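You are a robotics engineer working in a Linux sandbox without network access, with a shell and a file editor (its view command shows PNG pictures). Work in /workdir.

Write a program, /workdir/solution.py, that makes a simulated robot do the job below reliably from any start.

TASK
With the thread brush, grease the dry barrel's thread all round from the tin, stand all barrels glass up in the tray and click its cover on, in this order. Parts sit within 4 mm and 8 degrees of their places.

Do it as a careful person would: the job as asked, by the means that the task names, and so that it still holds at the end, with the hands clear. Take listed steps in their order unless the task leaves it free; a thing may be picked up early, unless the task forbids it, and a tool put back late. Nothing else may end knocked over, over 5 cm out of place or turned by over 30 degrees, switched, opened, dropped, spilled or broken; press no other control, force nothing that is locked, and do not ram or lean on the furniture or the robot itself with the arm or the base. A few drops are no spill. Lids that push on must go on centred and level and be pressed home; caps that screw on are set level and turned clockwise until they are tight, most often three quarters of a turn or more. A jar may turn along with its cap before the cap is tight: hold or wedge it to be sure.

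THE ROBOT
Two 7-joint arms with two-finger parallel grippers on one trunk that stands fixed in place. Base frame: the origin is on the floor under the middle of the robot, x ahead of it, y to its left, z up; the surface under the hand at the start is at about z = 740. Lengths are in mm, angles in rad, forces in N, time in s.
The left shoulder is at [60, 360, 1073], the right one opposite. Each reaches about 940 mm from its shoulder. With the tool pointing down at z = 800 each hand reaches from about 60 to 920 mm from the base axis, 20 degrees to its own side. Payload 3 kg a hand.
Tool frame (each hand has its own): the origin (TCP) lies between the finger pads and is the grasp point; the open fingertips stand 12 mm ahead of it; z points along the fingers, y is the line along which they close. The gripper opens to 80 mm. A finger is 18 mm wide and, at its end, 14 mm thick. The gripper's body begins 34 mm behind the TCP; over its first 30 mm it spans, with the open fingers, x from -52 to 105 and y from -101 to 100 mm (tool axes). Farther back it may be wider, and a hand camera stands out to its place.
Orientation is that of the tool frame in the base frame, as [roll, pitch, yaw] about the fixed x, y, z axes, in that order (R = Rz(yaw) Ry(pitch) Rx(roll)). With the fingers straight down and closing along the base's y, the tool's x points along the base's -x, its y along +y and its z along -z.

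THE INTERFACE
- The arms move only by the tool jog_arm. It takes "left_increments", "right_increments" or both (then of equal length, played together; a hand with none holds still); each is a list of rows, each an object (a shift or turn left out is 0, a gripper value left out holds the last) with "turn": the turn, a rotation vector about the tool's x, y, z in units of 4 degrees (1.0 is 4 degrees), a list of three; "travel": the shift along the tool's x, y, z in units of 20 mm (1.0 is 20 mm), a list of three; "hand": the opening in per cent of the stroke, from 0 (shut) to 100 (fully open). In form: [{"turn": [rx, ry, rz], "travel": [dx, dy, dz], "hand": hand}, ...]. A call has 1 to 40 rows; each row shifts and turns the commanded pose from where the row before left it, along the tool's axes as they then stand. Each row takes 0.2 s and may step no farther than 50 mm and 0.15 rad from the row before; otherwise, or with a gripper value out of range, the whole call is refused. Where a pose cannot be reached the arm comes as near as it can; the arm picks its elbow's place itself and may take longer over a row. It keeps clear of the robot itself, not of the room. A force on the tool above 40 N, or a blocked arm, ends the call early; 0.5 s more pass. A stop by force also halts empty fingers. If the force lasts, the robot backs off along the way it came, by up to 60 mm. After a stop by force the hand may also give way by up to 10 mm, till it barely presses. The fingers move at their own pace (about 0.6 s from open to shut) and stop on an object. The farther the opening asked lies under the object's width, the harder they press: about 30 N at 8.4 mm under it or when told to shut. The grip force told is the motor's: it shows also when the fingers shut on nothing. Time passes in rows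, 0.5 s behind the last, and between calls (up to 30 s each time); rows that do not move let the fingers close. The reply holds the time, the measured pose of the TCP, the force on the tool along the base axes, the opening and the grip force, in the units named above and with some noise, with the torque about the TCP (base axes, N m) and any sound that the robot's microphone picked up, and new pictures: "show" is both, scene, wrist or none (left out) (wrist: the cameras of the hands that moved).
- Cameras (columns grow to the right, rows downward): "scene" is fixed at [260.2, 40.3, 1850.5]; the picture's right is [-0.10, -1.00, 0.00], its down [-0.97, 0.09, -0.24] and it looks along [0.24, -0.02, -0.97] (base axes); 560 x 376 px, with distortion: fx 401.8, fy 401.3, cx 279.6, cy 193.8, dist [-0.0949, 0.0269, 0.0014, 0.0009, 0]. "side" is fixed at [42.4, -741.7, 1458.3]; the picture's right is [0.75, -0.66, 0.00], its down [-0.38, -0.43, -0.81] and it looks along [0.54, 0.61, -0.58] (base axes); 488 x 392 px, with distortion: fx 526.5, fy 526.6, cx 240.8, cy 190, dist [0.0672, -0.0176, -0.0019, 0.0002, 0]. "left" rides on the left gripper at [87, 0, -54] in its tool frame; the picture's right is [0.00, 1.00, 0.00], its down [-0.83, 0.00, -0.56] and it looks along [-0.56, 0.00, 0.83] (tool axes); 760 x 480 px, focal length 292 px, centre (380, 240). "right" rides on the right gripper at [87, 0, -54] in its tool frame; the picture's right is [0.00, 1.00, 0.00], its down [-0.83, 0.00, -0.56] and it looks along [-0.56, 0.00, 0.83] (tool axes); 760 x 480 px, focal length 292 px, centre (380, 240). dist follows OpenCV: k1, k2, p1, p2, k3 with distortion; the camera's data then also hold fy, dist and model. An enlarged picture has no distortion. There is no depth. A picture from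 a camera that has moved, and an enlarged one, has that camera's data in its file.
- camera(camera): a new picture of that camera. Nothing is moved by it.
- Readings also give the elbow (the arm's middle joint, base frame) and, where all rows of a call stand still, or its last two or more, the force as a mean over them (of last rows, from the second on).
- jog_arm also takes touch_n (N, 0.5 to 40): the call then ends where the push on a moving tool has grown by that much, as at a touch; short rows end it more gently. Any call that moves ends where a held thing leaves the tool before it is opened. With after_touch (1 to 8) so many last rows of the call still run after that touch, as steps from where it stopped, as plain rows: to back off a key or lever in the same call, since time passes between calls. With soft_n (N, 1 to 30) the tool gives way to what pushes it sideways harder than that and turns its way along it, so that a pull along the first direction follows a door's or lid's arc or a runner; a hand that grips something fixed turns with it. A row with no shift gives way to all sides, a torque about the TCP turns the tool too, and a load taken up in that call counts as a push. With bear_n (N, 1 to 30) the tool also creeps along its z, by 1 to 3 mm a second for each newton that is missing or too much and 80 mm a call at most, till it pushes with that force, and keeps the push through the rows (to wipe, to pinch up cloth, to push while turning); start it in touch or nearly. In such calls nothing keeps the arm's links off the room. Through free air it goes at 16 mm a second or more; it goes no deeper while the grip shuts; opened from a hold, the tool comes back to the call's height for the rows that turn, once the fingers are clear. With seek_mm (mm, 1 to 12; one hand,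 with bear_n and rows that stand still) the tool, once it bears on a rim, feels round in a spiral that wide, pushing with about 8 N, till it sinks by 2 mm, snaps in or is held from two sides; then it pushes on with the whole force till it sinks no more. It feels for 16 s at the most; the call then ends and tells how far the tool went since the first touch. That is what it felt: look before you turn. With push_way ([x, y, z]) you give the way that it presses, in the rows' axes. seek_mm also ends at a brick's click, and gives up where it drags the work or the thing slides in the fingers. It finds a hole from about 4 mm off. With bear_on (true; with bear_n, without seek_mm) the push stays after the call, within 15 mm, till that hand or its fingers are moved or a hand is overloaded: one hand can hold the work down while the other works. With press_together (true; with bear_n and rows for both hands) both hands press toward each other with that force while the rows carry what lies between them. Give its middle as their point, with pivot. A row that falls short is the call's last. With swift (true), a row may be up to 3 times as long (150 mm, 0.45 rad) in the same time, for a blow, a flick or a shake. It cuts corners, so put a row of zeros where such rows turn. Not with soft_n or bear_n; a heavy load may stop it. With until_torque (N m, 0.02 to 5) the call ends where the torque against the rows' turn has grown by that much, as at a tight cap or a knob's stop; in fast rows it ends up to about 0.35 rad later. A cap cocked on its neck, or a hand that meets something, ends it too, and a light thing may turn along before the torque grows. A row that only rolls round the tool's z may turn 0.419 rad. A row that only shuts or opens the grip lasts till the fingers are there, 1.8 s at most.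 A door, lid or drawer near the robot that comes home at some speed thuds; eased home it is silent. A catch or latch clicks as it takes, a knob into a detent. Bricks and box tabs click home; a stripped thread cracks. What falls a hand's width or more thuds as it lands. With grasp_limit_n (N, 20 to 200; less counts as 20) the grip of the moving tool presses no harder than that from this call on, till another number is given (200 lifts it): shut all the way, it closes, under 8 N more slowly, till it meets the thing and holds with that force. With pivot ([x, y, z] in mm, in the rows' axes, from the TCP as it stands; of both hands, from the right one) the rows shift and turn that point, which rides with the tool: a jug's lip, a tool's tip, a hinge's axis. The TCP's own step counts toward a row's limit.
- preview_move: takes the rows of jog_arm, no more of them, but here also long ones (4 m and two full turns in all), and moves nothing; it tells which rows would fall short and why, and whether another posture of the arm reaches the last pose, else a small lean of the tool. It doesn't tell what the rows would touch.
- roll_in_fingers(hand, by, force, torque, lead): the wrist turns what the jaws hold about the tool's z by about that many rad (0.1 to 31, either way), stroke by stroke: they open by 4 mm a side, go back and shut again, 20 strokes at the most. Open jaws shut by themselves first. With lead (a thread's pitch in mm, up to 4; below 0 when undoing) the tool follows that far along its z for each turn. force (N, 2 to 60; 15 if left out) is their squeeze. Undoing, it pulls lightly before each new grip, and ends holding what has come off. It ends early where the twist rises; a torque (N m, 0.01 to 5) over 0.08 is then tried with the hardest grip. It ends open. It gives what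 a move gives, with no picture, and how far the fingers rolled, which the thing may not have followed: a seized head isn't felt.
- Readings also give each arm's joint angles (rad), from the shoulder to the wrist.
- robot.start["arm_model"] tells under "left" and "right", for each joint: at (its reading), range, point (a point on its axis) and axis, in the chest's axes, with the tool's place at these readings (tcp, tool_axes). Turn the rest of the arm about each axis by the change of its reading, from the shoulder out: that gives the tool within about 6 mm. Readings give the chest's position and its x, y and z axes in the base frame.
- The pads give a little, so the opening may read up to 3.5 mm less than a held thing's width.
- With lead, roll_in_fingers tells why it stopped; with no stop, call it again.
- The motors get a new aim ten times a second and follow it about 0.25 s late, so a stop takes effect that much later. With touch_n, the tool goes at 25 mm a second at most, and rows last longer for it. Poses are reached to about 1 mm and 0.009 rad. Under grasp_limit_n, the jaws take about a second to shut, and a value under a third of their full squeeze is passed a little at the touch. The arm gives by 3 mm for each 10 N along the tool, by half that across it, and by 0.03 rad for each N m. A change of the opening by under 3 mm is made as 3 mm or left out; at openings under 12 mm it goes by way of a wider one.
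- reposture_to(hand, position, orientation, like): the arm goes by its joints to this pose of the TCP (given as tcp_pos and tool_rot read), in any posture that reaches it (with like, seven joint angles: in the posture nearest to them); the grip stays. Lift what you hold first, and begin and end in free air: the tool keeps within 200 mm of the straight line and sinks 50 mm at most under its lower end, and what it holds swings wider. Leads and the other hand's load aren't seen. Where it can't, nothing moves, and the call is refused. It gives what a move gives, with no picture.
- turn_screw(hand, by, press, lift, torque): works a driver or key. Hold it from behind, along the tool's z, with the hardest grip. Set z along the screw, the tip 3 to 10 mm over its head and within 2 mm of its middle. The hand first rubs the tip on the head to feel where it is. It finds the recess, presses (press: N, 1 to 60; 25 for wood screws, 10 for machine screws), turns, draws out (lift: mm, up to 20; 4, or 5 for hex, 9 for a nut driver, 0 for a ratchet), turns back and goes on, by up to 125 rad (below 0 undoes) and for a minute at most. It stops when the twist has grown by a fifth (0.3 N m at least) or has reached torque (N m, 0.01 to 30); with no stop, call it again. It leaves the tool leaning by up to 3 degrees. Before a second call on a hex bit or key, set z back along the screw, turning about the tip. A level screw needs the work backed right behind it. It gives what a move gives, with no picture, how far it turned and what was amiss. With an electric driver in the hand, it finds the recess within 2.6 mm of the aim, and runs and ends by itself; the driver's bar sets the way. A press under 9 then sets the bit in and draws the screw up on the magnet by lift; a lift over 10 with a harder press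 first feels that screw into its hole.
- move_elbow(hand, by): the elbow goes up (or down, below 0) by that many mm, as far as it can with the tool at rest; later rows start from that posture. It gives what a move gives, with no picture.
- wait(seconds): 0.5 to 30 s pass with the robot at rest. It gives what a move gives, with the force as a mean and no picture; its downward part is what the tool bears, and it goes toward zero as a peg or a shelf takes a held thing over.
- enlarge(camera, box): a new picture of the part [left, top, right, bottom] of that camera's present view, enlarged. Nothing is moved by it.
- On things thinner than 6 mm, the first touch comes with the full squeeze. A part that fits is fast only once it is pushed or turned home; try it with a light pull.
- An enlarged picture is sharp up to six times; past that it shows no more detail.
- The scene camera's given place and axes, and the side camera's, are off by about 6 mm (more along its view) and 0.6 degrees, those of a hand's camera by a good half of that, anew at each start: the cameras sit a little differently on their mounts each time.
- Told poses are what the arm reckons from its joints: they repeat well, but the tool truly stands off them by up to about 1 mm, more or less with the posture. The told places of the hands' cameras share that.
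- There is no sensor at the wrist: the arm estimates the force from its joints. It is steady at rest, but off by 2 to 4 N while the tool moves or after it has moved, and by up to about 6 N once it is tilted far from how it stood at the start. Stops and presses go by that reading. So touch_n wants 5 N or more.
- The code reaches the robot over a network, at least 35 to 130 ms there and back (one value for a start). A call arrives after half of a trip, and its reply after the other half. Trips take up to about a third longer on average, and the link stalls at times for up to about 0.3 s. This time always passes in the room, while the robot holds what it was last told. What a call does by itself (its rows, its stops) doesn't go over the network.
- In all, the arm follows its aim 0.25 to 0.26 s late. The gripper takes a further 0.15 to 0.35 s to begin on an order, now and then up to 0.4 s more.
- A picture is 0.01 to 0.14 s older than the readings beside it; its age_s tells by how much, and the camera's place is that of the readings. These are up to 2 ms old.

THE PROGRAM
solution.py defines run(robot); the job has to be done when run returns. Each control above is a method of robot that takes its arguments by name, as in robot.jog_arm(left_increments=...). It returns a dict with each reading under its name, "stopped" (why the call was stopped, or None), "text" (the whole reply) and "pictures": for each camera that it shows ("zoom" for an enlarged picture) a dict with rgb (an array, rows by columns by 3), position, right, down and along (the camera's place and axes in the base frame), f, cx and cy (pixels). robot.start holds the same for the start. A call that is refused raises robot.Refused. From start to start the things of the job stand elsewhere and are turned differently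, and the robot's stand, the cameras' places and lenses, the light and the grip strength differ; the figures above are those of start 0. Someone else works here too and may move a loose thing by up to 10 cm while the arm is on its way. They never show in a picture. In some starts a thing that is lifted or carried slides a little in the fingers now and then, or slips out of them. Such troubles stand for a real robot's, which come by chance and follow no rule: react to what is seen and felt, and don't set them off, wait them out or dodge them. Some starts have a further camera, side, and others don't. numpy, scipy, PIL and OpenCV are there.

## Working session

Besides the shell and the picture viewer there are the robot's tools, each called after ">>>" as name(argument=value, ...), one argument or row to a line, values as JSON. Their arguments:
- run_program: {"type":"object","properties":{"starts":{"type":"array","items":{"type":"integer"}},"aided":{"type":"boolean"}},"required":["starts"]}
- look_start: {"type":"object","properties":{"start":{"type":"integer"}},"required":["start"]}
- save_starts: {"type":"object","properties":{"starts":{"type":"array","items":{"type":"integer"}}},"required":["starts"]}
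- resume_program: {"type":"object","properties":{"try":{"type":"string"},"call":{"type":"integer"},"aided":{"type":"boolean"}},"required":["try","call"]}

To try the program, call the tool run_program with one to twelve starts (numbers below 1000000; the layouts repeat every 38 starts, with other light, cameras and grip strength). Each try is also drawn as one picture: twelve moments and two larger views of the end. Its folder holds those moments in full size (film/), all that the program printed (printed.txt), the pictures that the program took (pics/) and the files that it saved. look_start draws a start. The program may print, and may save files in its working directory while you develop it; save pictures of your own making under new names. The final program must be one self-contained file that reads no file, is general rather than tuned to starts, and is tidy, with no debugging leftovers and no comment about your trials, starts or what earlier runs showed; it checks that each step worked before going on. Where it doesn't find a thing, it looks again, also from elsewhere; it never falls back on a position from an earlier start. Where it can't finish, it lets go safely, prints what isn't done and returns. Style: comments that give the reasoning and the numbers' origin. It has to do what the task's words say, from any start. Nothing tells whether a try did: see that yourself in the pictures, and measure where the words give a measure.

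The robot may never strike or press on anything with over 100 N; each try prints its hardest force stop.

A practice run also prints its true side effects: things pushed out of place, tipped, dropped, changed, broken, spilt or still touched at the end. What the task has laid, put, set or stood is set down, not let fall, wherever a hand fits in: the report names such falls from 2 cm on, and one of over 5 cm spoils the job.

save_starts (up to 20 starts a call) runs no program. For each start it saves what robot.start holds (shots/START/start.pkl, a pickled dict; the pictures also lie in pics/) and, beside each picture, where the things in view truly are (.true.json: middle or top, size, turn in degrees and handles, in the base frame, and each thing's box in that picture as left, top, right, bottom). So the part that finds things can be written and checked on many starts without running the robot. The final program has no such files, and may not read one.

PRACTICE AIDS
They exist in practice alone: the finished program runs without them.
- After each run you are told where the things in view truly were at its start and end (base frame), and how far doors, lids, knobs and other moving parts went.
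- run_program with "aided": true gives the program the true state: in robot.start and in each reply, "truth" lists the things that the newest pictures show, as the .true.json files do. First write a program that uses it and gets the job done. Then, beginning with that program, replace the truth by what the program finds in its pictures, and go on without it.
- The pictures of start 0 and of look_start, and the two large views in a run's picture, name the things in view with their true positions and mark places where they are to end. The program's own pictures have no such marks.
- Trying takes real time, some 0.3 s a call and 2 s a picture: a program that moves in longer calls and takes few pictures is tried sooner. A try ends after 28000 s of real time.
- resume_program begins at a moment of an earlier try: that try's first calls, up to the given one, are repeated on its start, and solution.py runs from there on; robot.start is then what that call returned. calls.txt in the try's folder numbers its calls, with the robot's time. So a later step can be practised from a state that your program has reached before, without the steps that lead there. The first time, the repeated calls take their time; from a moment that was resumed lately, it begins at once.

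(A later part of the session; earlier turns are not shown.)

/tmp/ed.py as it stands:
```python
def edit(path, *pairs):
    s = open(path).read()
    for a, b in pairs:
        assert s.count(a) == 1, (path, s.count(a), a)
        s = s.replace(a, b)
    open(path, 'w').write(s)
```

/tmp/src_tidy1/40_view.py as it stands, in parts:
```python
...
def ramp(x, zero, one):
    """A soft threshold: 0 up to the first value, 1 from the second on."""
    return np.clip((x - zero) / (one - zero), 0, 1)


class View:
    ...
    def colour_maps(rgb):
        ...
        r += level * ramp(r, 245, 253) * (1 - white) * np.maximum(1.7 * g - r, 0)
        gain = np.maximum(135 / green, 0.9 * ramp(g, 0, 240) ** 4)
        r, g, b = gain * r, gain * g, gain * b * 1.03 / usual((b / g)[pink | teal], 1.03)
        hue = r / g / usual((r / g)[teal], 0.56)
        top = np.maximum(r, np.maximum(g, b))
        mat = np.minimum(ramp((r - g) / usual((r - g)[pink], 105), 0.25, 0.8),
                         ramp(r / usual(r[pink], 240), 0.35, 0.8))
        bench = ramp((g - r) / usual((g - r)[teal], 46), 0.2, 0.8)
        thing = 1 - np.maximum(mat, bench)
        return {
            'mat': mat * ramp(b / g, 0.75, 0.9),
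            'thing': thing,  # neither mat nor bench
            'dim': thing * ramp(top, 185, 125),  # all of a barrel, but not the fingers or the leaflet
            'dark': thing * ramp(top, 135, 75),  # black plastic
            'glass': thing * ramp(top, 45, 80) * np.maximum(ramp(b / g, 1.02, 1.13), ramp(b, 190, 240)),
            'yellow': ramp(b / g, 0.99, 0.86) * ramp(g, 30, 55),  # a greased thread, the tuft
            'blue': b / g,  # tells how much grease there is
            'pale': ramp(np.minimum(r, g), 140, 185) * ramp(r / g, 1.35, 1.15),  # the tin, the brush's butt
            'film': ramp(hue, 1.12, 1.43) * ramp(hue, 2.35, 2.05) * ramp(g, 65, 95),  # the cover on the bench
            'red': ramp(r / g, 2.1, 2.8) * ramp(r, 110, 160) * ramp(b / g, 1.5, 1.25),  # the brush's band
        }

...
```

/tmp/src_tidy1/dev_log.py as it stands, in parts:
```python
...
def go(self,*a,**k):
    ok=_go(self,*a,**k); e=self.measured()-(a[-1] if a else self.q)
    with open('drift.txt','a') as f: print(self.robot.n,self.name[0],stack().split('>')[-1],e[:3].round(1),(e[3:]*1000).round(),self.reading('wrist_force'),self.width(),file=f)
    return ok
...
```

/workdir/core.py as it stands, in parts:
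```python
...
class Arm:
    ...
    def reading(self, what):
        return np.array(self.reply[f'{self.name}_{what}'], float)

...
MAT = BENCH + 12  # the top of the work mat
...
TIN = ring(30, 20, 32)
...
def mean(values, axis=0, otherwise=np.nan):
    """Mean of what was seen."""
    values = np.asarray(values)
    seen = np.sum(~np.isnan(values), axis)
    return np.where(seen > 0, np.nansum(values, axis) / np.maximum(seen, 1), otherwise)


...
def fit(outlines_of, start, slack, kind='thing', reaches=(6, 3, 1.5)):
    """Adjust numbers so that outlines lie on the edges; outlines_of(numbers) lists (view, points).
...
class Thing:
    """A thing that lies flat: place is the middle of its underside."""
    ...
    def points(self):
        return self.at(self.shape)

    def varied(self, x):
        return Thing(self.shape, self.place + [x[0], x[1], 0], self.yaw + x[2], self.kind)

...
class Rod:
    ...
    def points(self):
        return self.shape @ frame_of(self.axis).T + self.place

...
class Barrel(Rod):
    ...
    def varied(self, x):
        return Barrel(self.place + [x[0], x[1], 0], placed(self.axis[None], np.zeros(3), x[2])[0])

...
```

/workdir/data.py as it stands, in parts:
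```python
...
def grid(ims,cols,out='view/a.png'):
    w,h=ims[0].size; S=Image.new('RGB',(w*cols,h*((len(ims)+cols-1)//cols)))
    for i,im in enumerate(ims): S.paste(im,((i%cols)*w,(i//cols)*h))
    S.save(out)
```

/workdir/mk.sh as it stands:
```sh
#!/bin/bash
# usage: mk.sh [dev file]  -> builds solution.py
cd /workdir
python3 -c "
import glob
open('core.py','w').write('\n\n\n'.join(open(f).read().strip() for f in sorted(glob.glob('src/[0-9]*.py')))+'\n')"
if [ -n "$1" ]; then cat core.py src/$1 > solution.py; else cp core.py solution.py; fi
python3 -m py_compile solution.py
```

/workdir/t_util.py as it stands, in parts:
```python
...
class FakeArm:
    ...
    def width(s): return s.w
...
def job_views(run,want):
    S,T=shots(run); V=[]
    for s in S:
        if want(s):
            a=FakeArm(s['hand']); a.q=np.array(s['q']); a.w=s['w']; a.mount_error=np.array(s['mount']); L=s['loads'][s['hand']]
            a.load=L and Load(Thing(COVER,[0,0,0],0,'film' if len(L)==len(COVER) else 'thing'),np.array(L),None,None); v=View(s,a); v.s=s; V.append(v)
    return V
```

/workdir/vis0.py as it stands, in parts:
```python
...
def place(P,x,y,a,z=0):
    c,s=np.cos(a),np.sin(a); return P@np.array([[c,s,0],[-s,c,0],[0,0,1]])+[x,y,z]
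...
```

>>> resume_program(
  try="073_start203",
  call=103,
  aided=true,
)

```text
start 203: the program ran to its end; ended at 221 s after 3 calls; force stops 0; side effects: tu dry is still touched; picture: runs/074_start203/film.png
truly, at the start (base frame, mm): thread brush middle [420.0, -145.0, 774.0], turned 90.0 degrees; dry barrel middle [365.0, -140.0, 770.0], turned 4.0 degrees; small blister tray middle [560.0, -86.0, 763.0], turned -92.0 degrees; finished barrel middle [608.0, 188.0, 770.0], turned 62.0 degrees; finished barrel middle [675.0, -164.0, 770.0], turned 110.0 degrees; finished barrel middle [398.0, 206.0, 770.0], turned -63.0 degrees; finished barrel middle [474.0, -12.0, 770.0], turned 47.0 degrees; finished barrel middle [401.0, 27.0, 770.0], turned -86.0 degrees; finished barrel middle [430.0, 89.0, 770.0], turned 67.0 degrees; finished barrel middle [639.0, -222.0, 770.0], turned 178.0 degrees; small clear cover middle [563.0, -421.0, 762.0], turned 177.0 degrees; lot hole plate middle [544.0, 91.0, 754.0], turned -95.0 degrees; grease tin middle [482.0, -250.0, 762.0], turned -91.0 degrees; tray leaflet middle [857.0, -26.0, 873.0], turned -86.0 degrees
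truly, at the end (base frame, mm): thread brush middle [538.0, 82.0, 826.0], turned 90.0 degrees; dry barrel middle [555.0, 180.0, 842.0], turned 128.0 degrees; small blister tray middle [560.0, -86.0, 763.0], turned -92.0 degrees; finished barrel middle [608.0, 188.0, 770.0], turned 62.0 degrees; finished barrel middle [675.0, -164.0, 770.0], turned 110.0 degrees; finished barrel middle [398.0, 206.0, 770.0], turned -63.0 degrees; finished barrel middle [474.0, -12.0, 770.0], turned 47.0 degrees; finished barrel middle [401.0, 27.0, 770.0], turned -86.0 degrees; finished barrel middle [430.0, 89.0, 770.0], turned 67.0 degrees; finished barrel middle [639.0, -222.0, 770.0], turned 178.0 degrees; small clear cover middle [563.0, -421.0, 762.0], turned 177.0 degrees; lot hole plate middle [544.0, 91.0, 754.0], turned -95.0 degrees; grease tin middle [482.0, -250.0, 762.0], turned -91.0 degrees; tray leaflet middle [857.0, -26.0, 873.0], turned -86.0 degrees
left_tcp_pos [553.9, 179.6, 859.5]
left_tool_rot [3.138, 0.002, -2.543]
left_joint angles [0.29, 0.288, 0.059, 2.309, -0.038, 0.548, 0.977]
left_elbow [219.9, 306.9, 1352.9]
right_tcp_pos [537.9, 46.5, 821.8]
right_tool_rot [-3.135, 0.515, -1.569]
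right_joint angles [-1.815, -0.712, 2.433, 1.991, 1.489, 0.766, -1.99]
right_elbow [173.0, -127.2, 1271.1]
right joints allow a turn about the tool's z of [3.84, -1.571]
```

```bash
cd /workdir && ls runs/074_start203/pics; python3 - <<'E'
from data import *
fs=sorted(glob.glob('runs/074_start203/pics/*.png'))
print(fs)
ims=[Image.open(f).convert('RGB').resize((560,376)) for f in fs[-3:]]
grid(ims,2)
E
```

```text
130_scene.json
130_scene.png
131_side.json
131_side.png
132_right.json
132_right.png
['runs/074_start203/pics/130_scene.png', 'runs/074_start203/pics/131_side.png', 'runs/074_start203/pics/132_right.png']
```

View /workdir/view/a.png

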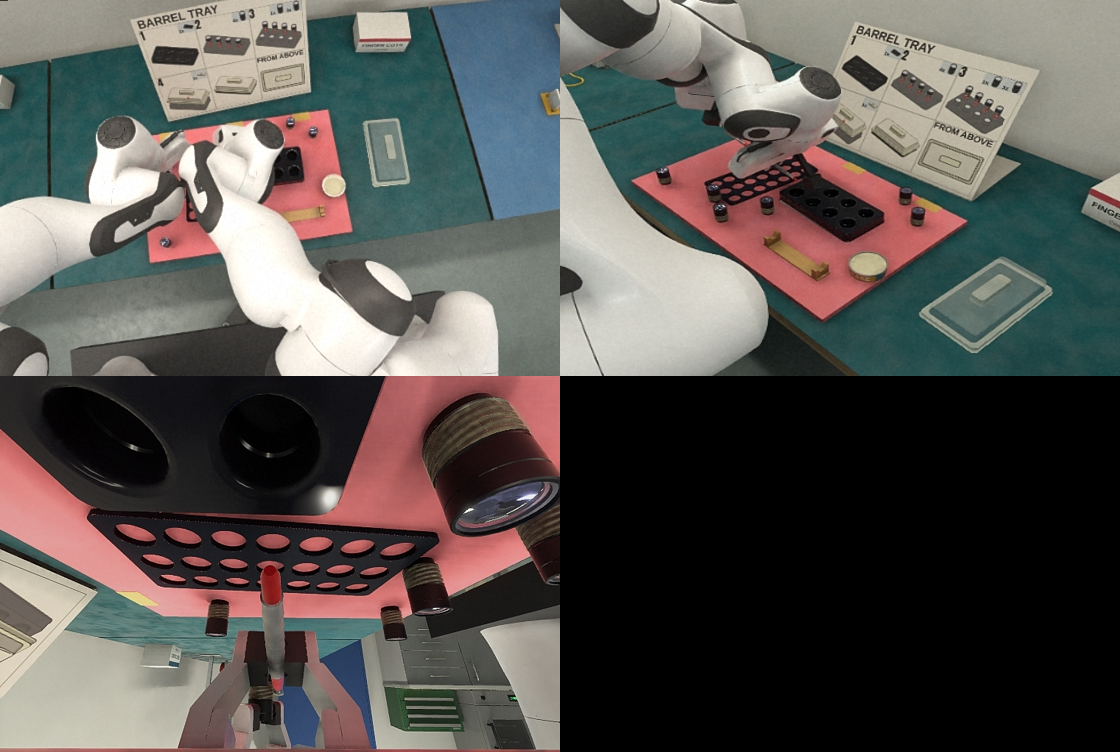

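```bash
cd /workdir && cat > solution.py <<'E'
def run(robot):
    def show(tag,r): print(tag, r['right_elbow'], r['right_joint angles'], r['left_elbow'], [l for l in r['text'].split('\n') if 'elbow' in l and '_elbow' not in l or 'reach' in l])
    show('start',robot.start)
    for i in range(4):
        try: show('up',robot.move_elbow(hand='right',by=150))
        except robot.Refused as e: print('refused',e)
    for i in range(4):
        show('still',robot.jog_arm(right_increments=[{'travel':[0,0.2*(-1)**k,0]} for k in range(10)]))
    for i in range(2):
        show('left',robot.jog_arm(left_increments=[{'turn':[0,0,1.5*(-1)**i]}]*30))
    for i in range(3):
        try: show('down',robot.move_elbow(hand='right',by=-60))
        except robot.Refused as e: print('refused',e)
E
awk '{print $1,$4}' runs/073_start203/calls.txt | sed -n 30,104p | tr '\n' ' '
```

```text
30 jog_arm 31 jog_arm 32 camera 33 jog_arm 34 jog_arm 35 jog_arm 36 jog_arm 37 move_elbow 38 jog_arm 39 jog_arm 40 camera 41 jog_arm 42 camera 43 jog_arm 44 camera 45 jog_arm 46 jog_arm 47 jog_arm 48 move_elbow 49 move_elbow 50 move_elbow 51 jog_arm 52 jog_arm 53 camera 54 jog_arm 55 camera 56 jog_arm 57 jog_arm 58 jog_arm 59 jog_arm 60 jog_arm 61 jog_arm 62 jog_arm 63 jog_arm 64 jog_arm 65 jog_arm 66 jog_arm 67 camera 68 jog_arm 69 jog_arm 70 jog_arm 71 move_elbow 72 jog_arm 73 jog_arm 74 camera 75 jog_arm 76 camera 77 jog_arm 78 jog_arm 79 jog_arm 80 jog_arm 81 jog_arm 82 jog_arm 83 jog_arm 84 jog_arm 85 jog_arm 86 jog_arm 87 jog_arm 88 camera 89 jog_arm 90 jog_arm 91 jog_arm 92 move_elbow 93 jog_arm 94 jog_arm 95 camera 96 jog_arm 97 camera 98 jog_arm 99 jog_arm 100 jog_arm 101 jog_arm 102 jog_arm 103 jog_arm 104 jog_arm 
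```

>>> resume_program(
  try="073_start203",
  call=98,
  aided=true,
)

```text
start 203: the program ran to its end; ended at 235 s after 13 calls; force stops 0; side effects: tu dry is still touched; picture: runs/075_start203/film.png
truly, at the start (base frame, mm): thread brush middle [420.0, -145.0, 774.0], turned 90.0 degrees; dry barrel middle [365.0, -140.0, 770.0], turned 4.0 degrees; small blister tray middle [560.0, -86.0, 763.0], turned -92.0 degrees; finished barrel middle [608.0, 188.0, 770.0], turned 62.0 degrees; finished barrel middle [675.0, -164.0, 770.0], turned 110.0 degrees; finished barrel middle [398.0, 206.0, 770.0], turned -63.0 degrees; finished barrel middle [474.0, -12.0, 770.0], turned 47.0 degrees; finished barrel middle [401.0, 27.0, 770.0], turned -86.0 degrees; finished barrel middle [430.0, 89.0, 770.0], turned 67.0 degrees; finished barrel middle [639.0, -222.0, 770.0], turned 178.0 degrees; small clear cover middle [563.0, -421.0, 762.0], turned 177.0 degrees; lot hole plate middle [544.0, 91.0, 754.0], turned -95.0 degrees; grease tin middle [482.0, -250.0, 762.0], turned -91.0 degrees; tray leaflet middle [857.0, -26.0, 873.0], turned -86.0 degrees
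truly, at the end (base frame, mm): thread brush middle [554.0, 34.0, 827.0], turned 90.0 degrees; dry barrel middle [552.0, 178.0, 843.0], turned -2.0 degrees; small blister tray middle [560.0, -86.0, 763.0], turned -92.0 degrees; finished barrel middle [608.0, 188.0, 770.0], turned 62.0 degrees; finished barrel middle [675.0, -164.0, 770.0], turned 110.0 degrees; finished barrel middle [398.0, 206.0, 770.0], turned -63.0 degrees; finished barrel middle [474.0, -12.0, 770.0], turned 47.0 degrees; finished barrel middle [401.0, 27.0, 770.0], turned -86.0 degrees; finished barrel middle [430.0, 89.0, 770.0], turned 67.0 degrees; finished barrel middle [639.0, -222.0, 770.0], turned 178.0 degrees; small clear cover middle [563.0, -421.0, 762.0], turned 177.0 degrees; lot hole plate middle [544.0, 91.0, 754.0], turned -95.0 degrees; grease tin middle [482.0, -250.0, 762.0], turned -91.0 degrees; tray leaflet middle [857.0, -26.0, 873.0], turned -86.0 degrees
start [186.0, -144.2, 1283.1] [-1.883, -0.665, 2.44, 2.03, 1.33, 0.749, -1.951] [231.9, 338.9, 1349.9] []
up [212.0, -179.2, 1297.9] [-2.121, -0.572, 2.707, 2.044, 1.175, 0.613, -1.899] [231.9, 338.9, 1349.9] ['right hand out of reach, approached as far as the arm can: row 1']
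up [212.0, -178.1, 1298.2] [-2.121, -0.572, 2.707, 2.044, 1.175, 0.613, -1.897] [231.9, 338.9, 1349.9] ['right hand out of reach, approached as far as the arm can: row 1']
up [212.0, -178.1, 1298.2] [-2.121, -0.572, 2.707, 2.044, 1.175, 0.613, -1.897] [231.9, 338.9, 1349.9] ['right hand out of reach, approached as far as the arm can: row 1']
up [212.0, -178.1, 1298.2] [-2.121, -0.572, 2.707, 2.044, 1.175, 0.613, -1.897] [231.9, 338.9, 1349.9] ['right hand out of reach, approached as far as the arm can: row 1']
still [188.9, -148.0, 1285.0] [-1.909, -0.651, 2.468, 2.032, 1.311, 0.733, -1.944] [231.9, 338.9, 1349.9] []
still [187.7, -146.9, 1285.2] [-1.902, -0.654, 2.461, 2.03, 1.316, 0.738, -1.948] [231.9, 338.9, 1349.9] []
still [187.9, -146.0, 1284.0] [-1.897, -0.658, 2.454, 2.03, 1.319, 0.742, -1.95] [231.9, 338.9, 1349.9] []
still [188.9, -148.0, 1285.0] [-1.908, -0.651, 2.466, 2.032, 1.312, 0.735, -1.946] [231.9, 338.9, 1349.9] []
left [188.9, -148.0, 1285.0] [-1.908, -0.651, 2.466, 2.032, 1.312, 0.733, -1.946] [295.9, 580.9, 1029.0] ['left hand out of reach, approached as far as the arm can: row 18 (row 18: joint 2, 7 at its end (1 is at the shoulder); short by 2.0 mm and 0.07 rad)']
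left [188.9, -148.0, 1285.0] [-1.908, -0.653, 2.466, 2.032, 1.312, 0.735, -1.946] [294.9, 571.9, 1153.2] []
down [131.9, -78.0, 1221.9] [-1.562, -0.969, 2.032, 2.021, 1.616, 1.08, -1.984] [294.9, 571.9, 1153.2] []
down [101.8, -47.9, 1158.9] [-1.45, -1.223, 1.85, 2.03, 1.794, 1.314, -1.957] [294.9, 571.9, 1153.2] []
down [85.9, -35.0, 1099.0] [-1.398, -1.447, 1.73, 2.042, 1.946, 1.506, -1.908] [294.9, 571.9, 1153.2] []
```

```bash
cd /workdir && cat runs/075_start203/printed.txt
```

```text
start [186.0, -144.2, 1283.1] [-1.883, -0.665, 2.44, 2.03, 1.33, 0.749, -1.951] [231.9, 338.9, 1349.9] []
up [212.0, -179.2, 1297.9] [-2.121, -0.572, 2.707, 2.044, 1.175, 0.613, -1.899] [231.9, 338.9, 1349.9] ['right hand out of reach, approached as far as the arm can: row 1']
up [212.0, -178.1, 1298.2] [-2.121, -0.572, 2.707, 2.044, 1.175, 0.613, -1.897] [231.9, 338.9, 1349.9] ['right hand out of reach, approached as far as the arm can: row 1']
up [212.0, -178.1, 1298.2] [-2.121, -0.572, 2.707, 2.044, 1.175, 0.613, -1.897] [231.9, 338.9, 1349.9] ['right hand out of reach, approached as far as the arm can: row 1']
up [212.0, -178.1, 1298.2] [-2.121, -0.572, 2.707, 2.044, 1.175, 0.613, -1.897] [231.9, 338.9, 1349.9] ['right hand out of reach, approached as far as the arm can: row 1']
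still [188.9, -148.0, 1285.0] [-1.909, -0.651, 2.468, 2.032, 1.311, 0.733, -1.944] [231.9, 338.9, 1349.9] []
still [187.7, -146.9, 1285.2] [-1.902, -0.654, 2.461, 2.03, 1.316, 0.738, -1.948] [231.9, 338.9, 1349.9] []
still [187.9, -146.0, 1284.0] [-1.897, -0.658, 2.454, 2.03, 1.319, 0.742, -1.95] [231.9, 338.9, 1349.9] []
still [188.9, -148.0, 1285.0] [-1.908, -0.651, 2.466, 2.032, 1.312, 0.735, -1.946] [231.9, 338.9, 1349.9] []
left [188.9, -148.0, 1285.0] [-1.908, -0.651, 2.466, 2.032, 1.312, 0.733, -1.946] [295.9, 580.9, 1029.0] ['left hand out of reach, approached as far as the arm can: row 18 (row 18: joint 2, 7 at its end (1 is at the shoulder); short by 2.0 mm and 0.07 rad)']
left [188.9, -148.0, 1285.0] [-1.908, -0.653, 2.466, 2.032, 1.312, 0.735, -1.946] [294.9, 571.9, 1153.2] []
down [131.9, -78.0, 1221.9] [-1.562, -0.969, 2.032, 2.021, 1.616, 1.08, -1.984] [294.9, 571.9, 1153.2] []
down [101.8, -47.9, 1158.9] [-1.45, -1.223, 1.85, 2.03, 1.794, 1.314, -1.957] [294.9, 571.9, 1153.2] []
down [85.9, -35.0, 1099.0] [-1.398, -1.447, 1.73, 2.042, 1.946, 1.506, -1.908] [294.9, 571.9, 1153.2] []
```

```bash
cd /workdir
python3 - <<'E'
import sys; sys.path.insert(0,'/tmp')
from ed import edit
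edit('src/dev_log.py',("self.reading('wrist_force'),self.width(),file=f)","self.reading('wrist_force'),self.width(),self.reading('joint angles').round(2).tolist(),self.reading('elbow').round().tolist(),self.q[:5].round(1).tolist(),file=f)"))
E
cat src/dev_s2.py; cat src/dev_log.py src/dev_s2.py > src/dev_tmp.py; ./mk.sh dev_tmp.py
cat > t18.py <<'E'
# tin outline fit on the dip views of logged runs, for variants of the 'pale' map
from t_util import *
import sys
out={}
for run in sorted(sum([glob.glob(f'runs/{p}_*') for p in sys.argv[1:]],[])):
    if not glob.glob(run+'/log.json'): continue
    V=job_views(run,lambda s:s['tag'].endswith('dip'))[:3]
    line=run[5:]
    for v in V:
        T=[t for t in v.s['truth'] if 'tin' in t['name']]
        if not T: continue
        c=np.array(T[0]['centre']); base=v.maps['pale']
        var={'now':base,'close3':cv2.morphologyEx(base,cv2.MORPH_CLOSE,np.ones((3,3))),'close5':cv2.morphologyEx(base,cv2.MORPH_CLOSE,np.ones((5,5))),'close7':cv2.morphologyEx(base,cv2.MORPH_CLOSE,np.ones((7,7)))}
        for k,m in var.items():
            v.maps['pale']=m
            t=Thing(TIN,[c[0]+1.5,c[1]-1,MAT],0,'pale')
            x,conf=fit(lambda x:[(v,t.varied(x).points())],[0,0,0],[8,8,.1],'pale',(10,5,3,1.5))
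            out.setdefault(k,[]).append((run[5:],conf,*(t.place[:2]+x[:2]-c[:2])))
for k,R in out.items():
    a=np.array([r[1:] for r in R]); print(k,len(a),'conf min/5%/med',np.percentile(a[:,0],[0,5,50]),'mean',a[:,1:].mean(0),'rms',np.sqrt((a[:,1:]**2).mean(0)),'max',np.abs(a[:,1:]).max(0),[(r[0],round(r[1],2)) for r in R if r[1]<.6][:8])
E
python3 t18.py 031 046 052 063 073
```

```text
_coat=Job.coat_is_whole
def coat(self):
    _coat(self); raise SystemExit
Job.coat_is_whole=coat
_run2=run
def run(robot):
    try: _run2(robot)
    except SystemExit: pass
now 105 conf min/5%/med [0.52 0.99 1.  ] mean [-0.16 -0.04] rms [0.96 0.99] max [2.47 1.91] [('031_start93', np.float64(0.53)), ('031_start93', np.float64(0.54)), ('073_start205', np.float64(0.52)), ('073_start205', np.float64(0.53))]
close3 105 conf min/5%/med [0.98 0.99 1.  ] mean [-0.16 -0.05] rms [0.95 0.97] max [2.52 1.86] []
close5 105 conf min/5%/med [0.97 0.98 1.  ] mean [-0.18 -0.07] rms [0.95 0.97] max [2.53 1.85] []
close7 105 conf min/5%/med [0.96 0.96 1.  ] mean [-0.18 -0.07] rms [0.95 0.97] max [2.54 1.86] []
```

>>> run_program(
  starts=[202,203],
  aided=true,
)

```text
start 202: the program ran to its end; ended at 795 s after 358 calls; force stops 0; side effects: tu dry is still touched; picture: runs/076_start202/film.png
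truly, at the start (base frame, mm): thread brush middle [420.0, -145.0, 774.0], turned 90.0 degrees; dry barrel middle [687.0, 26.0, 770.0], turned 25.0 degrees; small blister tray middle [568.0, -136.0, 763.0], turned -174.0 degrees; finished barrel middle [423.0, 207.0, 770.0], turned -117.0 degrees; finished barrel middle [526.0, -22.0, 770.0], turned 140.0 degrees; finished barrel middle [654.0, 220.0, 770.0], turned -104.0 degrees; finished barrel middle [394.0, 115.0, 770.0], turned -119.0 degrees; finished barrel middle [628.0, -22.0, 770.0], turned 144.0 degrees; finished barrel middle [412.0, 63.0, 770.0], turned 47.0 degrees; finished barrel middle [401.0, 13.0, 770.0], turned 92.0 degrees; small clear cover middle [690.0, -416.0, 762.0], turned 31.0 degrees; grease tin middle [517.0, -245.0, 762.0], turned -89.0 degrees; lot hole plate middle [575.0, 115.0, 754.0], turned -94.0 degrees; tray leaflet middle [846.0, -25.0, 873.0], turned -89.0 degrees
truly, at the end (base frame, mm): thread brush middle [421.0, -145.0, 774.0], turned 90.0 degrees; dry barrel middle [513.0, 210.0, 844.0], turned -38.0 degrees; small blister tray middle [568.0, -136.0, 763.0], turned -174.0 degrees; finished barrel middle [423.0, 207.0, 770.0], turned -117.0 degrees; finished barrel middle [526.0, -22.0, 770.0], turned 140.0 degrees; finished barrel middle [654.0, 220.0, 770.0], turned -104.0 degrees; finished barrel middle [394.0, 115.0, 770.0], turned -119.0 degrees; finished barrel middle [628.0, -22.0, 770.0], turned 144.0 degrees; finished barrel middle [412.0, 63.0, 770.0], turned 47.0 degrees; finished barrel middle [401.0, 13.0, 770.0], turned 92.0 degrees; small clear cover middle [690.0, -416.0, 762.0], turned 31.0 degrees; lot hole plate middle [575.0, 115.0, 754.0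], turned -94.0 degrees; grease tin middle [517.0, -244.0, 762.0], turned -89.0 degrees; tray leaflet middle [846.0, -25.0, 873.0], turned -89.0 degrees

start 203: the program ran to its end; ended at 304 s after 149 calls; force stops 0; side effects: tu dry is still touched; picture: runs/076_start203/film.png
truly, at the start (base frame, mm): thread brush middle [420.0, -145.0, 774.0], turned 90.0 degrees; dry barrel middle [365.0, -140.0, 770.0], turned 4.0 degrees; small blister tray middle [560.0, -86.0, 763.0], turned -92.0 degrees; finished barrel middle [608.0, 188.0, 770.0], turned 62.0 degrees; finished barrel middle [675.0, -164.0, 770.0], turned 110.0 degrees; finished barrel middle [398.0, 206.0, 770.0], turned -63.0 degrees; finished barrel middle [474.0, -12.0, 770.0], turned 47.0 degrees; finished barrel middle [401.0, 27.0, 770.0], turned -86.0 degrees; finished barrel middle [430.0, 89.0, 770.0], turned 67.0 degrees; finished barrel middle [639.0, -222.0, 770.0], turned 178.0 degrees; small clear cover middle [563.0, -421.0, 762.0], turned 177.0 degrees; lot hole plate middle [544.0, 91.0, 754.0], turned -95.0 degrees; grease tin middle [482.0, -250.0, 762.0], turned -91.0 degrees; tray leaflet middle [857.0, -26.0, 873.0], turned -86.0 degrees
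truly, at the end (base frame, mm): thread brush middle [420.0, -144.0, 774.0], turned 90.0 degrees; dry barrel middle [538.0, 183.0, 843.0], turned -118.0 degrees; small blister tray middle [560.0, -86.0, 763.0], turned -92.0 degrees; finished barrel middle [608.0, 188.0, 770.0], turned 62.0 degrees; finished barrel middle [675.0, -164.0, 770.0], turned 110.0 degrees; finished barrel middle [398.0, 206.0, 770.0], turned -63.0 degrees; finished barrel middle [474.0, -12.0, 770.0], turned 47.0 degrees; finished barrel middle [401.0, 27.0, 770.0], turned -86.0 degrees; finished barrel middle [430.0, 89.0, 770.0], turned 67.0 degrees; finished barrel middle [639.0, -222.0, 770.0], turned 178.0 degrees; small clear cover middle [563.0, -421.0, 762.0], turned 177.0 degrees; lot hole plate middle [544.0, 91.0, 754.0], turned -95.0 degrees; grease tin middle [482.0, -250.0, 762.0], turned -91.0 degrees; tray leaflet middle [857.0, -26.0, 873.0], turned -86.0 degrees
```

```bash
cd /workdir && grep -v "held\|lower\|cream" runs/076_start202/out.txt | cut -c1-250; python3 - <<'E'
import re
for s,hi in (('202',125),('203',75)):
    print('==',s)
    for l in open(f'runs/076_start{s}/drift.txt'):
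        p=l.split()
        if p[1]=='r' and int(p[0])<hi and p[2] not in('force_at',):
            L=re.findall(r'\[[^\]]*\]',l)
            print(p[0],p[2],*L[-3:])
E
```

```text
plan 23 t 44 grease 0 left 0.1 [688.6, 25.2, 787.0, -0.6, 0.0] [556.0, 206.0, 860.0, 0.0, 0.0]
plan 129 t 274 grease 0 left 0.2 [555.9, 205.1, 787.0, -0.8, 0.0] [508.0, 210.0, 860.0, 0.0, 0.0]
Starting over from a fresh look: a barrel is not where it was
plan 154 t 334 grease 0 left 0.1 [615.7, 223.7, 787.0, -0.4, 0.0] [552.0, 206.0, 860.0, 0.0, 0.0]
plan 197 t 439 grease 0 left 0.1 [615.7, 224.2, 787.0, -0.4, 0.0] [560.0, 206.0, 860.0, 0.0, 0.0]
plan 276 t 619 grease 0 left 0.2 [561.2, 204.5, 787.0, -0.3, 0.0] [512.0, 210.0, 860.0, 0.0, 0.0]
   coat 0.8561753107493264
== 202
1 travel [-0.13, -0.62, -0.23, 2.77, -0.16, 0.98, -0.23] [-59.0, -364.0, 1377.0] [380.0, -479.6, 1025.6, 0.0, 0.0]
2 park [-0.13, -0.61, -0.23, 2.77, -0.16, 0.97, -0.23] [-56.0, -364.0, 1378.0] [379.9, -479.7, 1020.4, 0.0, 0.0]
14 survey [0.24, -0.04, 0.31, 2.34, 0.02, 0.84, 0.54] [119.0, -320.0, 1392.0] [486.7, -99.1, 990.0, 0.0, 0.0]
16 survey [0.19, -0.08, 0.14, 2.39, 0.02, 0.83, -1.25] [113.0, -338.0, 1394.0] [517.4, -199.1, 990.0, 1.6, 0.0]
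18 survey [0.25, 0.12, 0.22, 2.14, -0.04, 0.88, -2.6] [170.0, -313.0, 1377.0] [556.8, -108.7, 990.1, 3.1, -0.0]
20 survey [-0.12, -0.25, 0.07, 2.57, 0.03, 0.82, -0.07] [63.0, -355.0, 1400.0] [486.9, -379.1, 989.9, -0.0, 0.0]
22 survey [-0.25, -0.6, -0.1, 2.78, -0.08, 0.96, -0.3] [-48.0, -341.0, 1381.0] [380.1, -479.9, 1020.3, 0.0, 0.0]
31 travel [0.11, 0.07, 0.42, 2.66, -0.07, 0.42, 0.58] [154.0, -316.0, 1383.0] [421.0, -144.7, 857.1, -0.0, -0.0]
33 travel [-0.05, 0.03, 0.51, 2.72, 0.99, 0.39, -2.04] [143.0, -324.0, 1387.0] [420.9, -180.9, 857.1, 1.6, 0.4]
34 take [-0.09, 0.37, 0.56, 2.61, 1.24, 0.17, -2.37] [243.0, -332.0, 1342.0] [420.9, -180.7, 775.7, 1.6, 0.4]
35 take [-0.09, 0.37, 0.56, 2.61, 1.24, 0.17, -2.37] [243.0, -332.0, 1342.0] [420.9, -180.8, 775.8, 1.6, 0.4]
36 take [-0.06, 0.03, 0.52, 2.72, 1.0, 0.4, -2.05] [144.0, -324.0, 1386.0] [420.3, -180.9, 856.6, 1.6, 0.4]
38 travel [0.28, 0.58, 0.37, 2.06, 0.57, 0.33, -1.52] [279.0, -265.0, 1296.0] [556.4, 26.1, 828.6, 1.6, 0.5]
43 travel [0.18, -0.04, 0.12, 2.68, 0.0, 0.5, -1.26] [128.0, -337.0, 1392.0] [457.7, -235.1, 887.2, 1.6, -0.0]
45 dip [0.08, 0.13, 0.03, 2.48, -0.64, 0.68, -0.92] [181.0, -347.0, 1376.0] [517.5, -344.4, 876.9, 1.6, -0.4]
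46 dip [0.08, 0.16, 0.03, 2.48, -0.66, 0.66, -0.91] [190.0, -347.0, 1373.0] [517.1, -344.5, 865.8, 1.6, -0.4]
47 dip [0.08, 0.04, 0.05, 2.47, -0.57, 0.77, -1.0] [156.0, -348.0, 1385.0] [517.5, -344.0, 911.3, 1.6, -0.4]
51 travel [0.15, 0.61, 0.49, 2.07, 0.37, 0.3, -1.38] [293.0, -285.0, 1289.0] [555.9, 25.9, 826.4, 1.6, 0.4]
57 stroke [0.18, 0.69, 0.55, 2.05, 0.4, 0.21, -1.38] [303.0, -271.0, 1272.0] [532.3, 72.1, 813.5, 1.6, 0.5]
58 stroke [0.18, 0.69, 0.56, 2.06, 0.4, 0.21, -1.38] [303.0, -272.0, 1273.0] [531.6, 71.9, 814.2, 1.6, 0.5]
59 stroke [0.18, 0.7, 0.54, 2.02, 0.39, 0.23, -1.38] [306.0, -271.0, 1269.0] [542.3, 72.4, 814.0, 1.6, 0.5]
60 stroke [0.18, 0.7, 0.54, 2.02, 0.39, 0.23, -1.38] [306.0, -271.0, 1268.0] [544.4, 72.2, 814.1, 1.6, 0.5]
61 stroke [0.18, 0.7, 0.54, 2.01, 0.38, 0.24, -1.38] [307.0, -271.0, 1267.0] [546.4, 72.4, 814.0, 1.6, 0.5]
63 stroke [0.18, 0.68, 0.55, 2.05, 0.4, 0.2, -1.36] [302.0, -271.0, 1273.0] [532.8, 72.3, 815.8, 1.6, 0.5]
64 stroke [0.18, 0.7, 0.54, 2.02, 0.38, 0.23, -1.37] [305.0, -272.0, 1270.0] [542.4, 72.3, 815.6, 1.6, 0.5]
65 stroke [0.18, 0.7, 0.54, 2.02, 0.38, 0.23, -1.37] [306.0, -271.0, 1269.0] [544.4, 72.4, 815.8, 1.6, 0.5]
67 stroke [0.09, 0.66, 0.6, 2.13, 0.47, 0.19, -1.48] [302.0, -293.0, 1282.0] [531.6, 37.4, 813.7, 1.6, 0.5]
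68 travel [-0.11, -0.04, 0.43, 2.68, 0.03, 0.5, -1.28] [127.0, -333.0, 1392.0] [456.7, -234.9, 886.9, 1.6, -0.0]
70 dip [-0.2, 0.14, 0.33, 2.47, -0.71, 0.74, -0.86] [184.0, -358.0, 1375.0] [516.7, -343.8, 876.6, 1.6, -0.4]
71 dip [-0.2, 0.17, 0.32, 2.46, -0.74, 0.72, -0.84] [193.0, -361.0, 1371.0] [517.6, -343.5, 865.9, 1.6, -0.4]
72 dip [-0.2, 0.05, 0.34, 2.47, -0.62, 0.79, -0.95] [158.0, -352.0, 1384.0] [517.0, -343.5, 910.2, 1.6, -0.4]
74 travel [-0.0, 0.67, 0.62, 2.08, -0.02, 0.3, -1.08] [309.0, -313.0, 1279.0] [556.5, 26.3, 827.2, 1.6, 0.4]
80 stroke [-0.01, 0.85, 0.69, 1.93, -0.0, 0.24, -1.15] [340.0, -311.0, 1234.0] [579.7, 72.6, 813.1, 1.6, 0.5]
81 stroke [-0.01, 0.85, 0.69, 1.93, -0.0, 0.24, -1.15] [340.0, -311.0, 1234.0] [579.6, 72.6, 813.1, 1.6, 0.5]
82 stroke [-0.01, 0.83, 0.69, 1.96, 0.0, 0.22, -1.13] [337.0, -311.0, 1238.0] [568.5, 72.8, 813.1, 1.6, 0.5]
84 stroke [-0.02, 0.85, 0.69, 1.92, -0.0, 0.26, -1.15] [340.0, -312.0, 1235.0] [579.2, 72.7, 814.8, 1.6, 0.5]
85 stroke [-0.01, 0.83, 0.69, 1.96, 0.0, 0.23, -1.13] [337.0, -311.0, 1239.0] [569.2, 72.7, 815.0, 1.6, 0.5]
86 stroke [-0.02, 0.83, 0.7, 1.97, 0.0, 0.21, -1.13] [337.0, -312.0, 1240.0] [567.2, 72.4, 814.7, 1.6, 0.6]
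88 stroke [-0.11, 0.83, 0.73, 2.0, -0.01, 0.24, -1.2] [339.0, -336.0, 1242.0] [578.6, 38.3, 813.0, 1.6, 0.5]
89 travel [-0.56, -0.05, 0.87, 2.67, 0.07, 0.5, -1.32] [125.0, -326.0, 1391.0] [458.3, -235.0, 887.3, 1.6, -0.0]
91 dip [-0.62, 0.18, 0.73, 2.46, -0.77, 0.75, -0.84] [187.0, -383.0, 1373.0] [517.9, -343.1, 876.0, 1.6, -0.4]
92 dip [-0.62, 0.21, 0.72, 2.46, -0.8, 0.74, -0.82] [195.0, -389.0, 1369.0] [517.7, -343.2, 865.5, 1.6, -0.4]
93 dip [-0.64, 0.06, 0.76, 2.48, -0.61, 0.77, -0.98] [157.0, -361.0, 1385.0] [516.6, -344.0, 910.2, 1.6, -0.4]
95 travel [-0.22, 0.8, 0.8, 2.08, -0.41, 0.29, -0.83] [333.0, -360.0, 1252.0] [555.3, 27.1, 826.1, 1.6, 0.5]
99 travel [-1.21, 0.48, 1.37, 2.79, -0.4, 0.2, -1.05] [192.0, -481.0, 1346.0] [420.1, -180.2, 857.4, 1.6, 0.4]
100 lower [-0.79, 0.52, 0.93, 2.75, -0.43, 0.04, -1.07] [248.0, -456.0, 1322.0] [420.4, -180.0, 800.1, 1.6, 0.4]
101 lower [-0.66, 0.57, 0.79, 2.72, -0.45, -0.02, -1.08] [269.0, -448.0, 1308.0] [420.3, -179.8, 777.5, 1.6, 0.4]
102 release [-0.66, 0.57, 0.79, 2.72, -0.45, -0.02, -1.08] [269.0, -449.0, 1308.0] [420.4, -179.7, 777.5, 1.6, 0.4]
103 release [-1.1, 0.49, 1.25, 2.78, -0.42, 0.17, -1.06] [208.0, -478.0, 1339.0] [420.3, -179.9, 842.1, 1.6, 0.4]
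104 travel [-1.11, -0.41, 0.88, 2.88, 0.57, 0.61, -0.76] [83.0, -262.0, 1384.0] [379.7, -479.7, 901.7, 0.0, 0.0]
105 park [-1.05, -0.75, 0.69, 2.75, 0.52, 1.07, -0.78] [22.0, -188.0, 1348.0] [380.4, -479.8, 1020.4, 0.0, 0.0]
120 survey [-0.65, -0.09, 1.18, 2.34, 0.12, 0.85, 0.46] [107.0, -300.0, 1391.0] [487.3, -101.3, 989.6, -0.0, -0.0]
122 survey [-0.49, -0.12, 0.82, 2.39, 0.12, 0.84, -1.32] [104.0, -315.0, 1393.0] [516.7, -201.3, 990.0, 1.6, 0.0]
124 survey [-0.47, 0.2, 0.96, 2.14, -0.21, 0.9, -2.48] [189.0, -349.0, 1373.0] [556.3, -110.1, 990.0, 3.1, 0.0]
== 203
1 travel [-0.16, -0.68, -0.18, 2.67, -0.12, 1.14, -0.25] [-76.0, -354.0, 1370.0] [379.6, -479.9, 1079.1, -0.0, 0.0]
2 park [-0.16, -0.6, -0.2, 2.78, -0.14, 0.96, -0.25] [-53.0, -358.0, 1379.0] [379.9, -479.8, 1019.9, 0.0, 0.0]
14 survey [0.2, -0.03, 0.34, 2.33, 0.01, 0.84, 0.53] [121.0, -320.0, 1391.0] [491.3, -102.6, 989.5, 0.0, 0.0]
16 survey [0.15, -0.07, 0.18, 2.38, 0.02, 0.84, -1.25] [116.0, -337.0, 1394.0] [521.2, -203.5, 989.9, 1.6, -0.0]
18 survey [0.2, 0.13, 0.26, 2.13, -0.04, 0.88, -2.61] [173.0, -315.0, 1376.0] [561.4, -113.4, 989.7, 3.1, -0.0]
20 survey [-0.15, -0.23, 0.09, 2.56, 0.03, 0.82, -0.08] [68.0, -353.0, 1399.0] [491.3, -383.1, 990.1, 0.0, -0.0]
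22 survey [-0.27, -0.6, -0.09, 2.78, -0.06, 0.96, -0.32] [-47.0, -337.0, 1381.0] [379.6, -479.8, 1020.5, 0.0, 0.0]
31 travel [0.08, 0.08, 0.45, 2.66, -0.09, 0.41, 0.6] [157.0, -317.0, 1382.0] [420.7, -144.2, 855.5, 0.0, -0.0]
33 travel [-0.1, 0.03, 0.57, 2.72, 1.0, 0.38, -2.04] [144.0, -324.0, 1386.0] [419.6, -179.2, 856.3, 1.6, 0.4]
34 take [-0.19, 0.39, 0.66, 2.62, 1.18, 0.12, -2.33] [248.0, -344.0, 1340.0] [419.7, -179.4, 775.6, 1.6, 0.4]
35 take [-0.19, 0.39, 0.66, 2.62, 1.18, 0.12, -2.33] [248.0, -344.0, 1340.0] [419.7, -179.5, 775.6, 1.6, 0.4]
36 take [-0.16, 0.03, 0.62, 2.72, 0.99, 0.39, -2.03] [144.0, -325.0, 1387.0] [420.2, -179.5, 857.3, 1.6, 0.4]
38 travel [0.18, 0.54, 0.45, 2.16, 0.56, 0.3, -1.55] [275.0, -283.0, 1307.0] [539.3, 1.8, 828.1, 1.6, 0.4]
43 travel [0.06, -0.13, 0.28, 2.79, 0.07, 0.47, -1.3] [98.0, -335.0, 1396.0] [422.3, -239.7, 886.6, 1.6, 0.0]
45 dip [-0.14, 0.05, 0.25, 2.58, -0.67, 0.66, -0.9] [159.0, -353.0, 1384.0] [482.7, -347.7, 875.7, 1.6, -0.4]
46 dip [-0.14, 0.08, 0.25, 2.58, -0.7, 0.64, -0.87] [167.0, -355.0, 1382.0] [481.6, -347.5, 865.2, 1.6, -0.4]
47 dip [-0.13, -0.05, 0.26, 2.59, -0.56, 0.73, -1.0] [127.0, -348.0, 1392.0] [481.5, -348.2, 910.2, 1.6, -0.4]
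51 travel [0.0, 0.59, 0.61, 2.18, 0.27, 0.25, -1.34] [293.0, -312.0, 1297.0] [539.8, 3.0, 827.7, 1.6, 0.4]
57 stroke [0.02, 0.68, 0.67, 2.17, 0.3, 0.14, -1.34] [307.0, -302.0, 1278.0] [515.0, 48.1, 814.7, 1.6, 0.5]
58 stroke [0.03, 0.68, 0.67, 2.17, 0.3, 0.14, -1.34] [308.0, -302.0, 1278.0] [515.7, 48.7, 814.6, 1.6, 0.5]
59 stroke [0.03, 0.69, 0.66, 2.14, 0.29, 0.16, -1.34] [310.0, -301.0, 1275.0] [526.0, 48.9, 814.5, 1.6, 0.5]
61 stroke [0.03, 0.68, 0.67, 2.17, 0.3, 0.14, -1.34] [307.0, -302.0, 1279.0] [515.7, 48.6, 816.2, 1.6, 0.5]
62 stroke [0.03, 0.69, 0.66, 2.14, 0.29, 0.16, -1.34] [309.0, -302.0, 1276.0] [526.1, 48.6, 815.9, 1.6, 0.5]
63 stroke [0.03, 0.69, 0.66, 2.13, 0.29, 0.17, -1.34] [310.0, -302.0, 1275.0] [528.0, 49.0, 816.5, 1.6, 0.5]
64 stroke [0.03, 0.69, 0.66, 2.12, 0.28, 0.18, -1.34] [310.0, -302.0, 1275.0] [530.0, 48.9, 816.5, 1.6, 0.5]
66 stroke [-0.07, 0.65, 0.72, 2.24, 0.35, 0.13, -1.42] [305.0, -324.0, 1286.0] [515.4, 13.8, 814.6, 1.6, 0.5]
67 travel [-0.4, -0.17, 0.78, 2.78, 0.25, 0.49, -1.42] [87.0, -309.0, 1394.0] [421.6, -239.3, 887.1, 1.6, 0.0]
69 dip [-0.74, 0.07, 0.85, 2.58, -0.74, 0.7, -0.83] [159.0, -366.0, 1384.0] [481.3, -347.5, 876.5, 1.6, -0.4]
70 dip [-0.73, 0.12, 0.83, 2.57, -0.8, 0.7, -0.79] [170.0, -377.0, 1380.0] [481.5, -348.6, 865.6, 1.6, -0.4]
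71 dip [-0.72, -0.07, 0.86, 2.6, -0.54, 0.73, -1.0] [125.0, -334.0, 1392.0] [481.0, -347.1, 910.2, 1.6, -0.4]
73 travel [-0.26, 0.74, 0.81, 2.17, -0.42, 0.28, -0.82] [321.0, -369.0, 1269.0] [538.7, 2.7, 827.2, 1.6, 0.4]
```

```bash
cd /workdir && grep -E "^[0-9]+ r (travel|dip)" runs/076_start203/drift.txt | awk '$1>75' | sed -E 's/\[[^]]*\] \[[^]]*\] \[[^]]*\]//' | head -12; python3 - <<'E'
import sys; sys.path.insert(0,'/tmp')
from ed import edit
edit('src/40_view.py',("""            'pale': ramp(np.minimum(r, g), 140, 185) * ramp(r / g, 1.35, 1.15),  # the tin, the brush's butt
""","""            'pale': cv2.morphologyEx(pale, cv2.MORPH_CLOSE, np.ones((5, 5))),  # with the shadow inside the tin's rim
"""),("""        thing = 1 - np.maximum(mat, bench)
""","""        thing = 1 - np.maximum(mat, bench)
        pale = ramp(np.minimum(r, g), 140, 185) * ramp(r / g, 1.35, 1.15)  # the tin, the brush's butt
"""))
E
cat > solution.py <<'E'
import numpy as np
from scipy.spatial.transform import Rotation as R
def fk(m,j):
    p=np.array(m['tcp'],float)
    J=m['joints'] if 'joints' in m else None
    for k in range(6,-1,-1):
        a=J[k]; r=R.from_rotvec(np.array(a['axis'])*(j[k]-a['at'])); p=r.apply(p-a['point'])+a['point']
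    return p
def run(robot):
    s=robot.start
    print(s.get('arm_model',{}).get('right'))
    j=np.array(s['right_joint angles']); print(s['t'],j,s['right_tcp_pos'],s['right_tool_rot'])
    like=j+[j[2],0,-j[2],0,-j[4],0,j[4]]
    r=robot.reposture_to(hand='right',position=s['right_tcp_pos'],orientation=s['right_tool_rot'],like=like.tolist())
    print(r['text'])
    try:
        m=s['arm_model']['right']; k=np.array(r['right_joint angles'])
        for f in np.linspace(0,1,7): print((fk(m,j+(k-j)*f)-fk(m,j)).round(1))
    except Exception as e: print(repr(e))
    r=robot.jog_arm(right_increments=[{}]*3); print(r['right_tcp_pos'],r['right_joint angles'])
E
```

```text
89 r travel  7.7 [-1.65, 0.33, 1.86, 2.75, -0.6, 0.58, -0.84] [132.0, -445.0, 1380.0] [423.0, -239.6, 887.1, 1.6, 0.0]
91 r dip  7.7 [-1.74, -0.16, 1.88, 2.6, -0.46, 0.61, -1.03] [150.0, -298.0, 1381.0] [482.4, -346.8, 876.7, 1.6, -0.4]
92 r dip  7.7 [-1.79, -0.21, 1.94, 2.6, -0.39, 0.56, -1.07] [156.0, -282.0, 1375.0] [482.6, -346.8, 866.9, 1.6, -0.4]
93 r dip  7.7 [-1.64, 0.17, 1.78, 2.56, -0.81, 0.86, -0.81] [138.0, -402.0, 1387.0] [482.0, -346.2, 911.0, 1.6, -0.4]
95 r travel  7.5 [-0.4, 0.87, 0.93, 2.12, -0.78, 0.39, -0.56] [337.0, -405.0, 1241.0] [540.0, 3.2, 828.0, 1.6, 0.4]
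111 r travel  7.5 [-1.57, 0.45, 1.76, 2.74, -0.79, 0.66, -0.68] [141.0, -484.0, 1364.0] [421.0, -239.1, 887.1, 1.6, -0.0]
113 r dip  7.5 [-1.18, 0.23, 1.29, 2.55, -0.93, 0.83, -0.7] [169.0, -416.0, 1376.0] [482.1, -346.9, 875.6, 1.6, -0.4]
114 r dip  7.5 [-1.12, 0.27, 1.23, 2.54, -0.98, 0.85, -0.66] [179.0, -427.0, 1370.0] [481.8, -347.7, 865.7, 1.6, -0.4]
115 r dip  7.5 [-1.62, 0.18, 1.75, 2.56, -0.81, 0.87, -0.8] [139.0, -404.0, 1387.0] [481.5, -347.6, 910.6, 1.6, -0.4]
117 r travel  7.5 [-0.4, 0.87, 0.94, 2.12, -0.79, 0.39, -0.56] [337.0, -406.0, 1239.0] [539.6, 3.0, 827.5, 1.6, 0.4]
132 r travel  7.5 [-1.22, 0.59, 1.34, 2.74, -0.82, 0.33, -0.72] [201.0, -512.0, 1325.0] [420.4, -178.8, 856.9, 1.6, 0.3]
137 r travel  80.0 [-1.13, 0.57, 1.25, 2.73, -0.82, 0.28, -0.72] [212.0, -501.0, 1325.0] [420.0, -178.8, 843.0, 1.6, 0.3]
```

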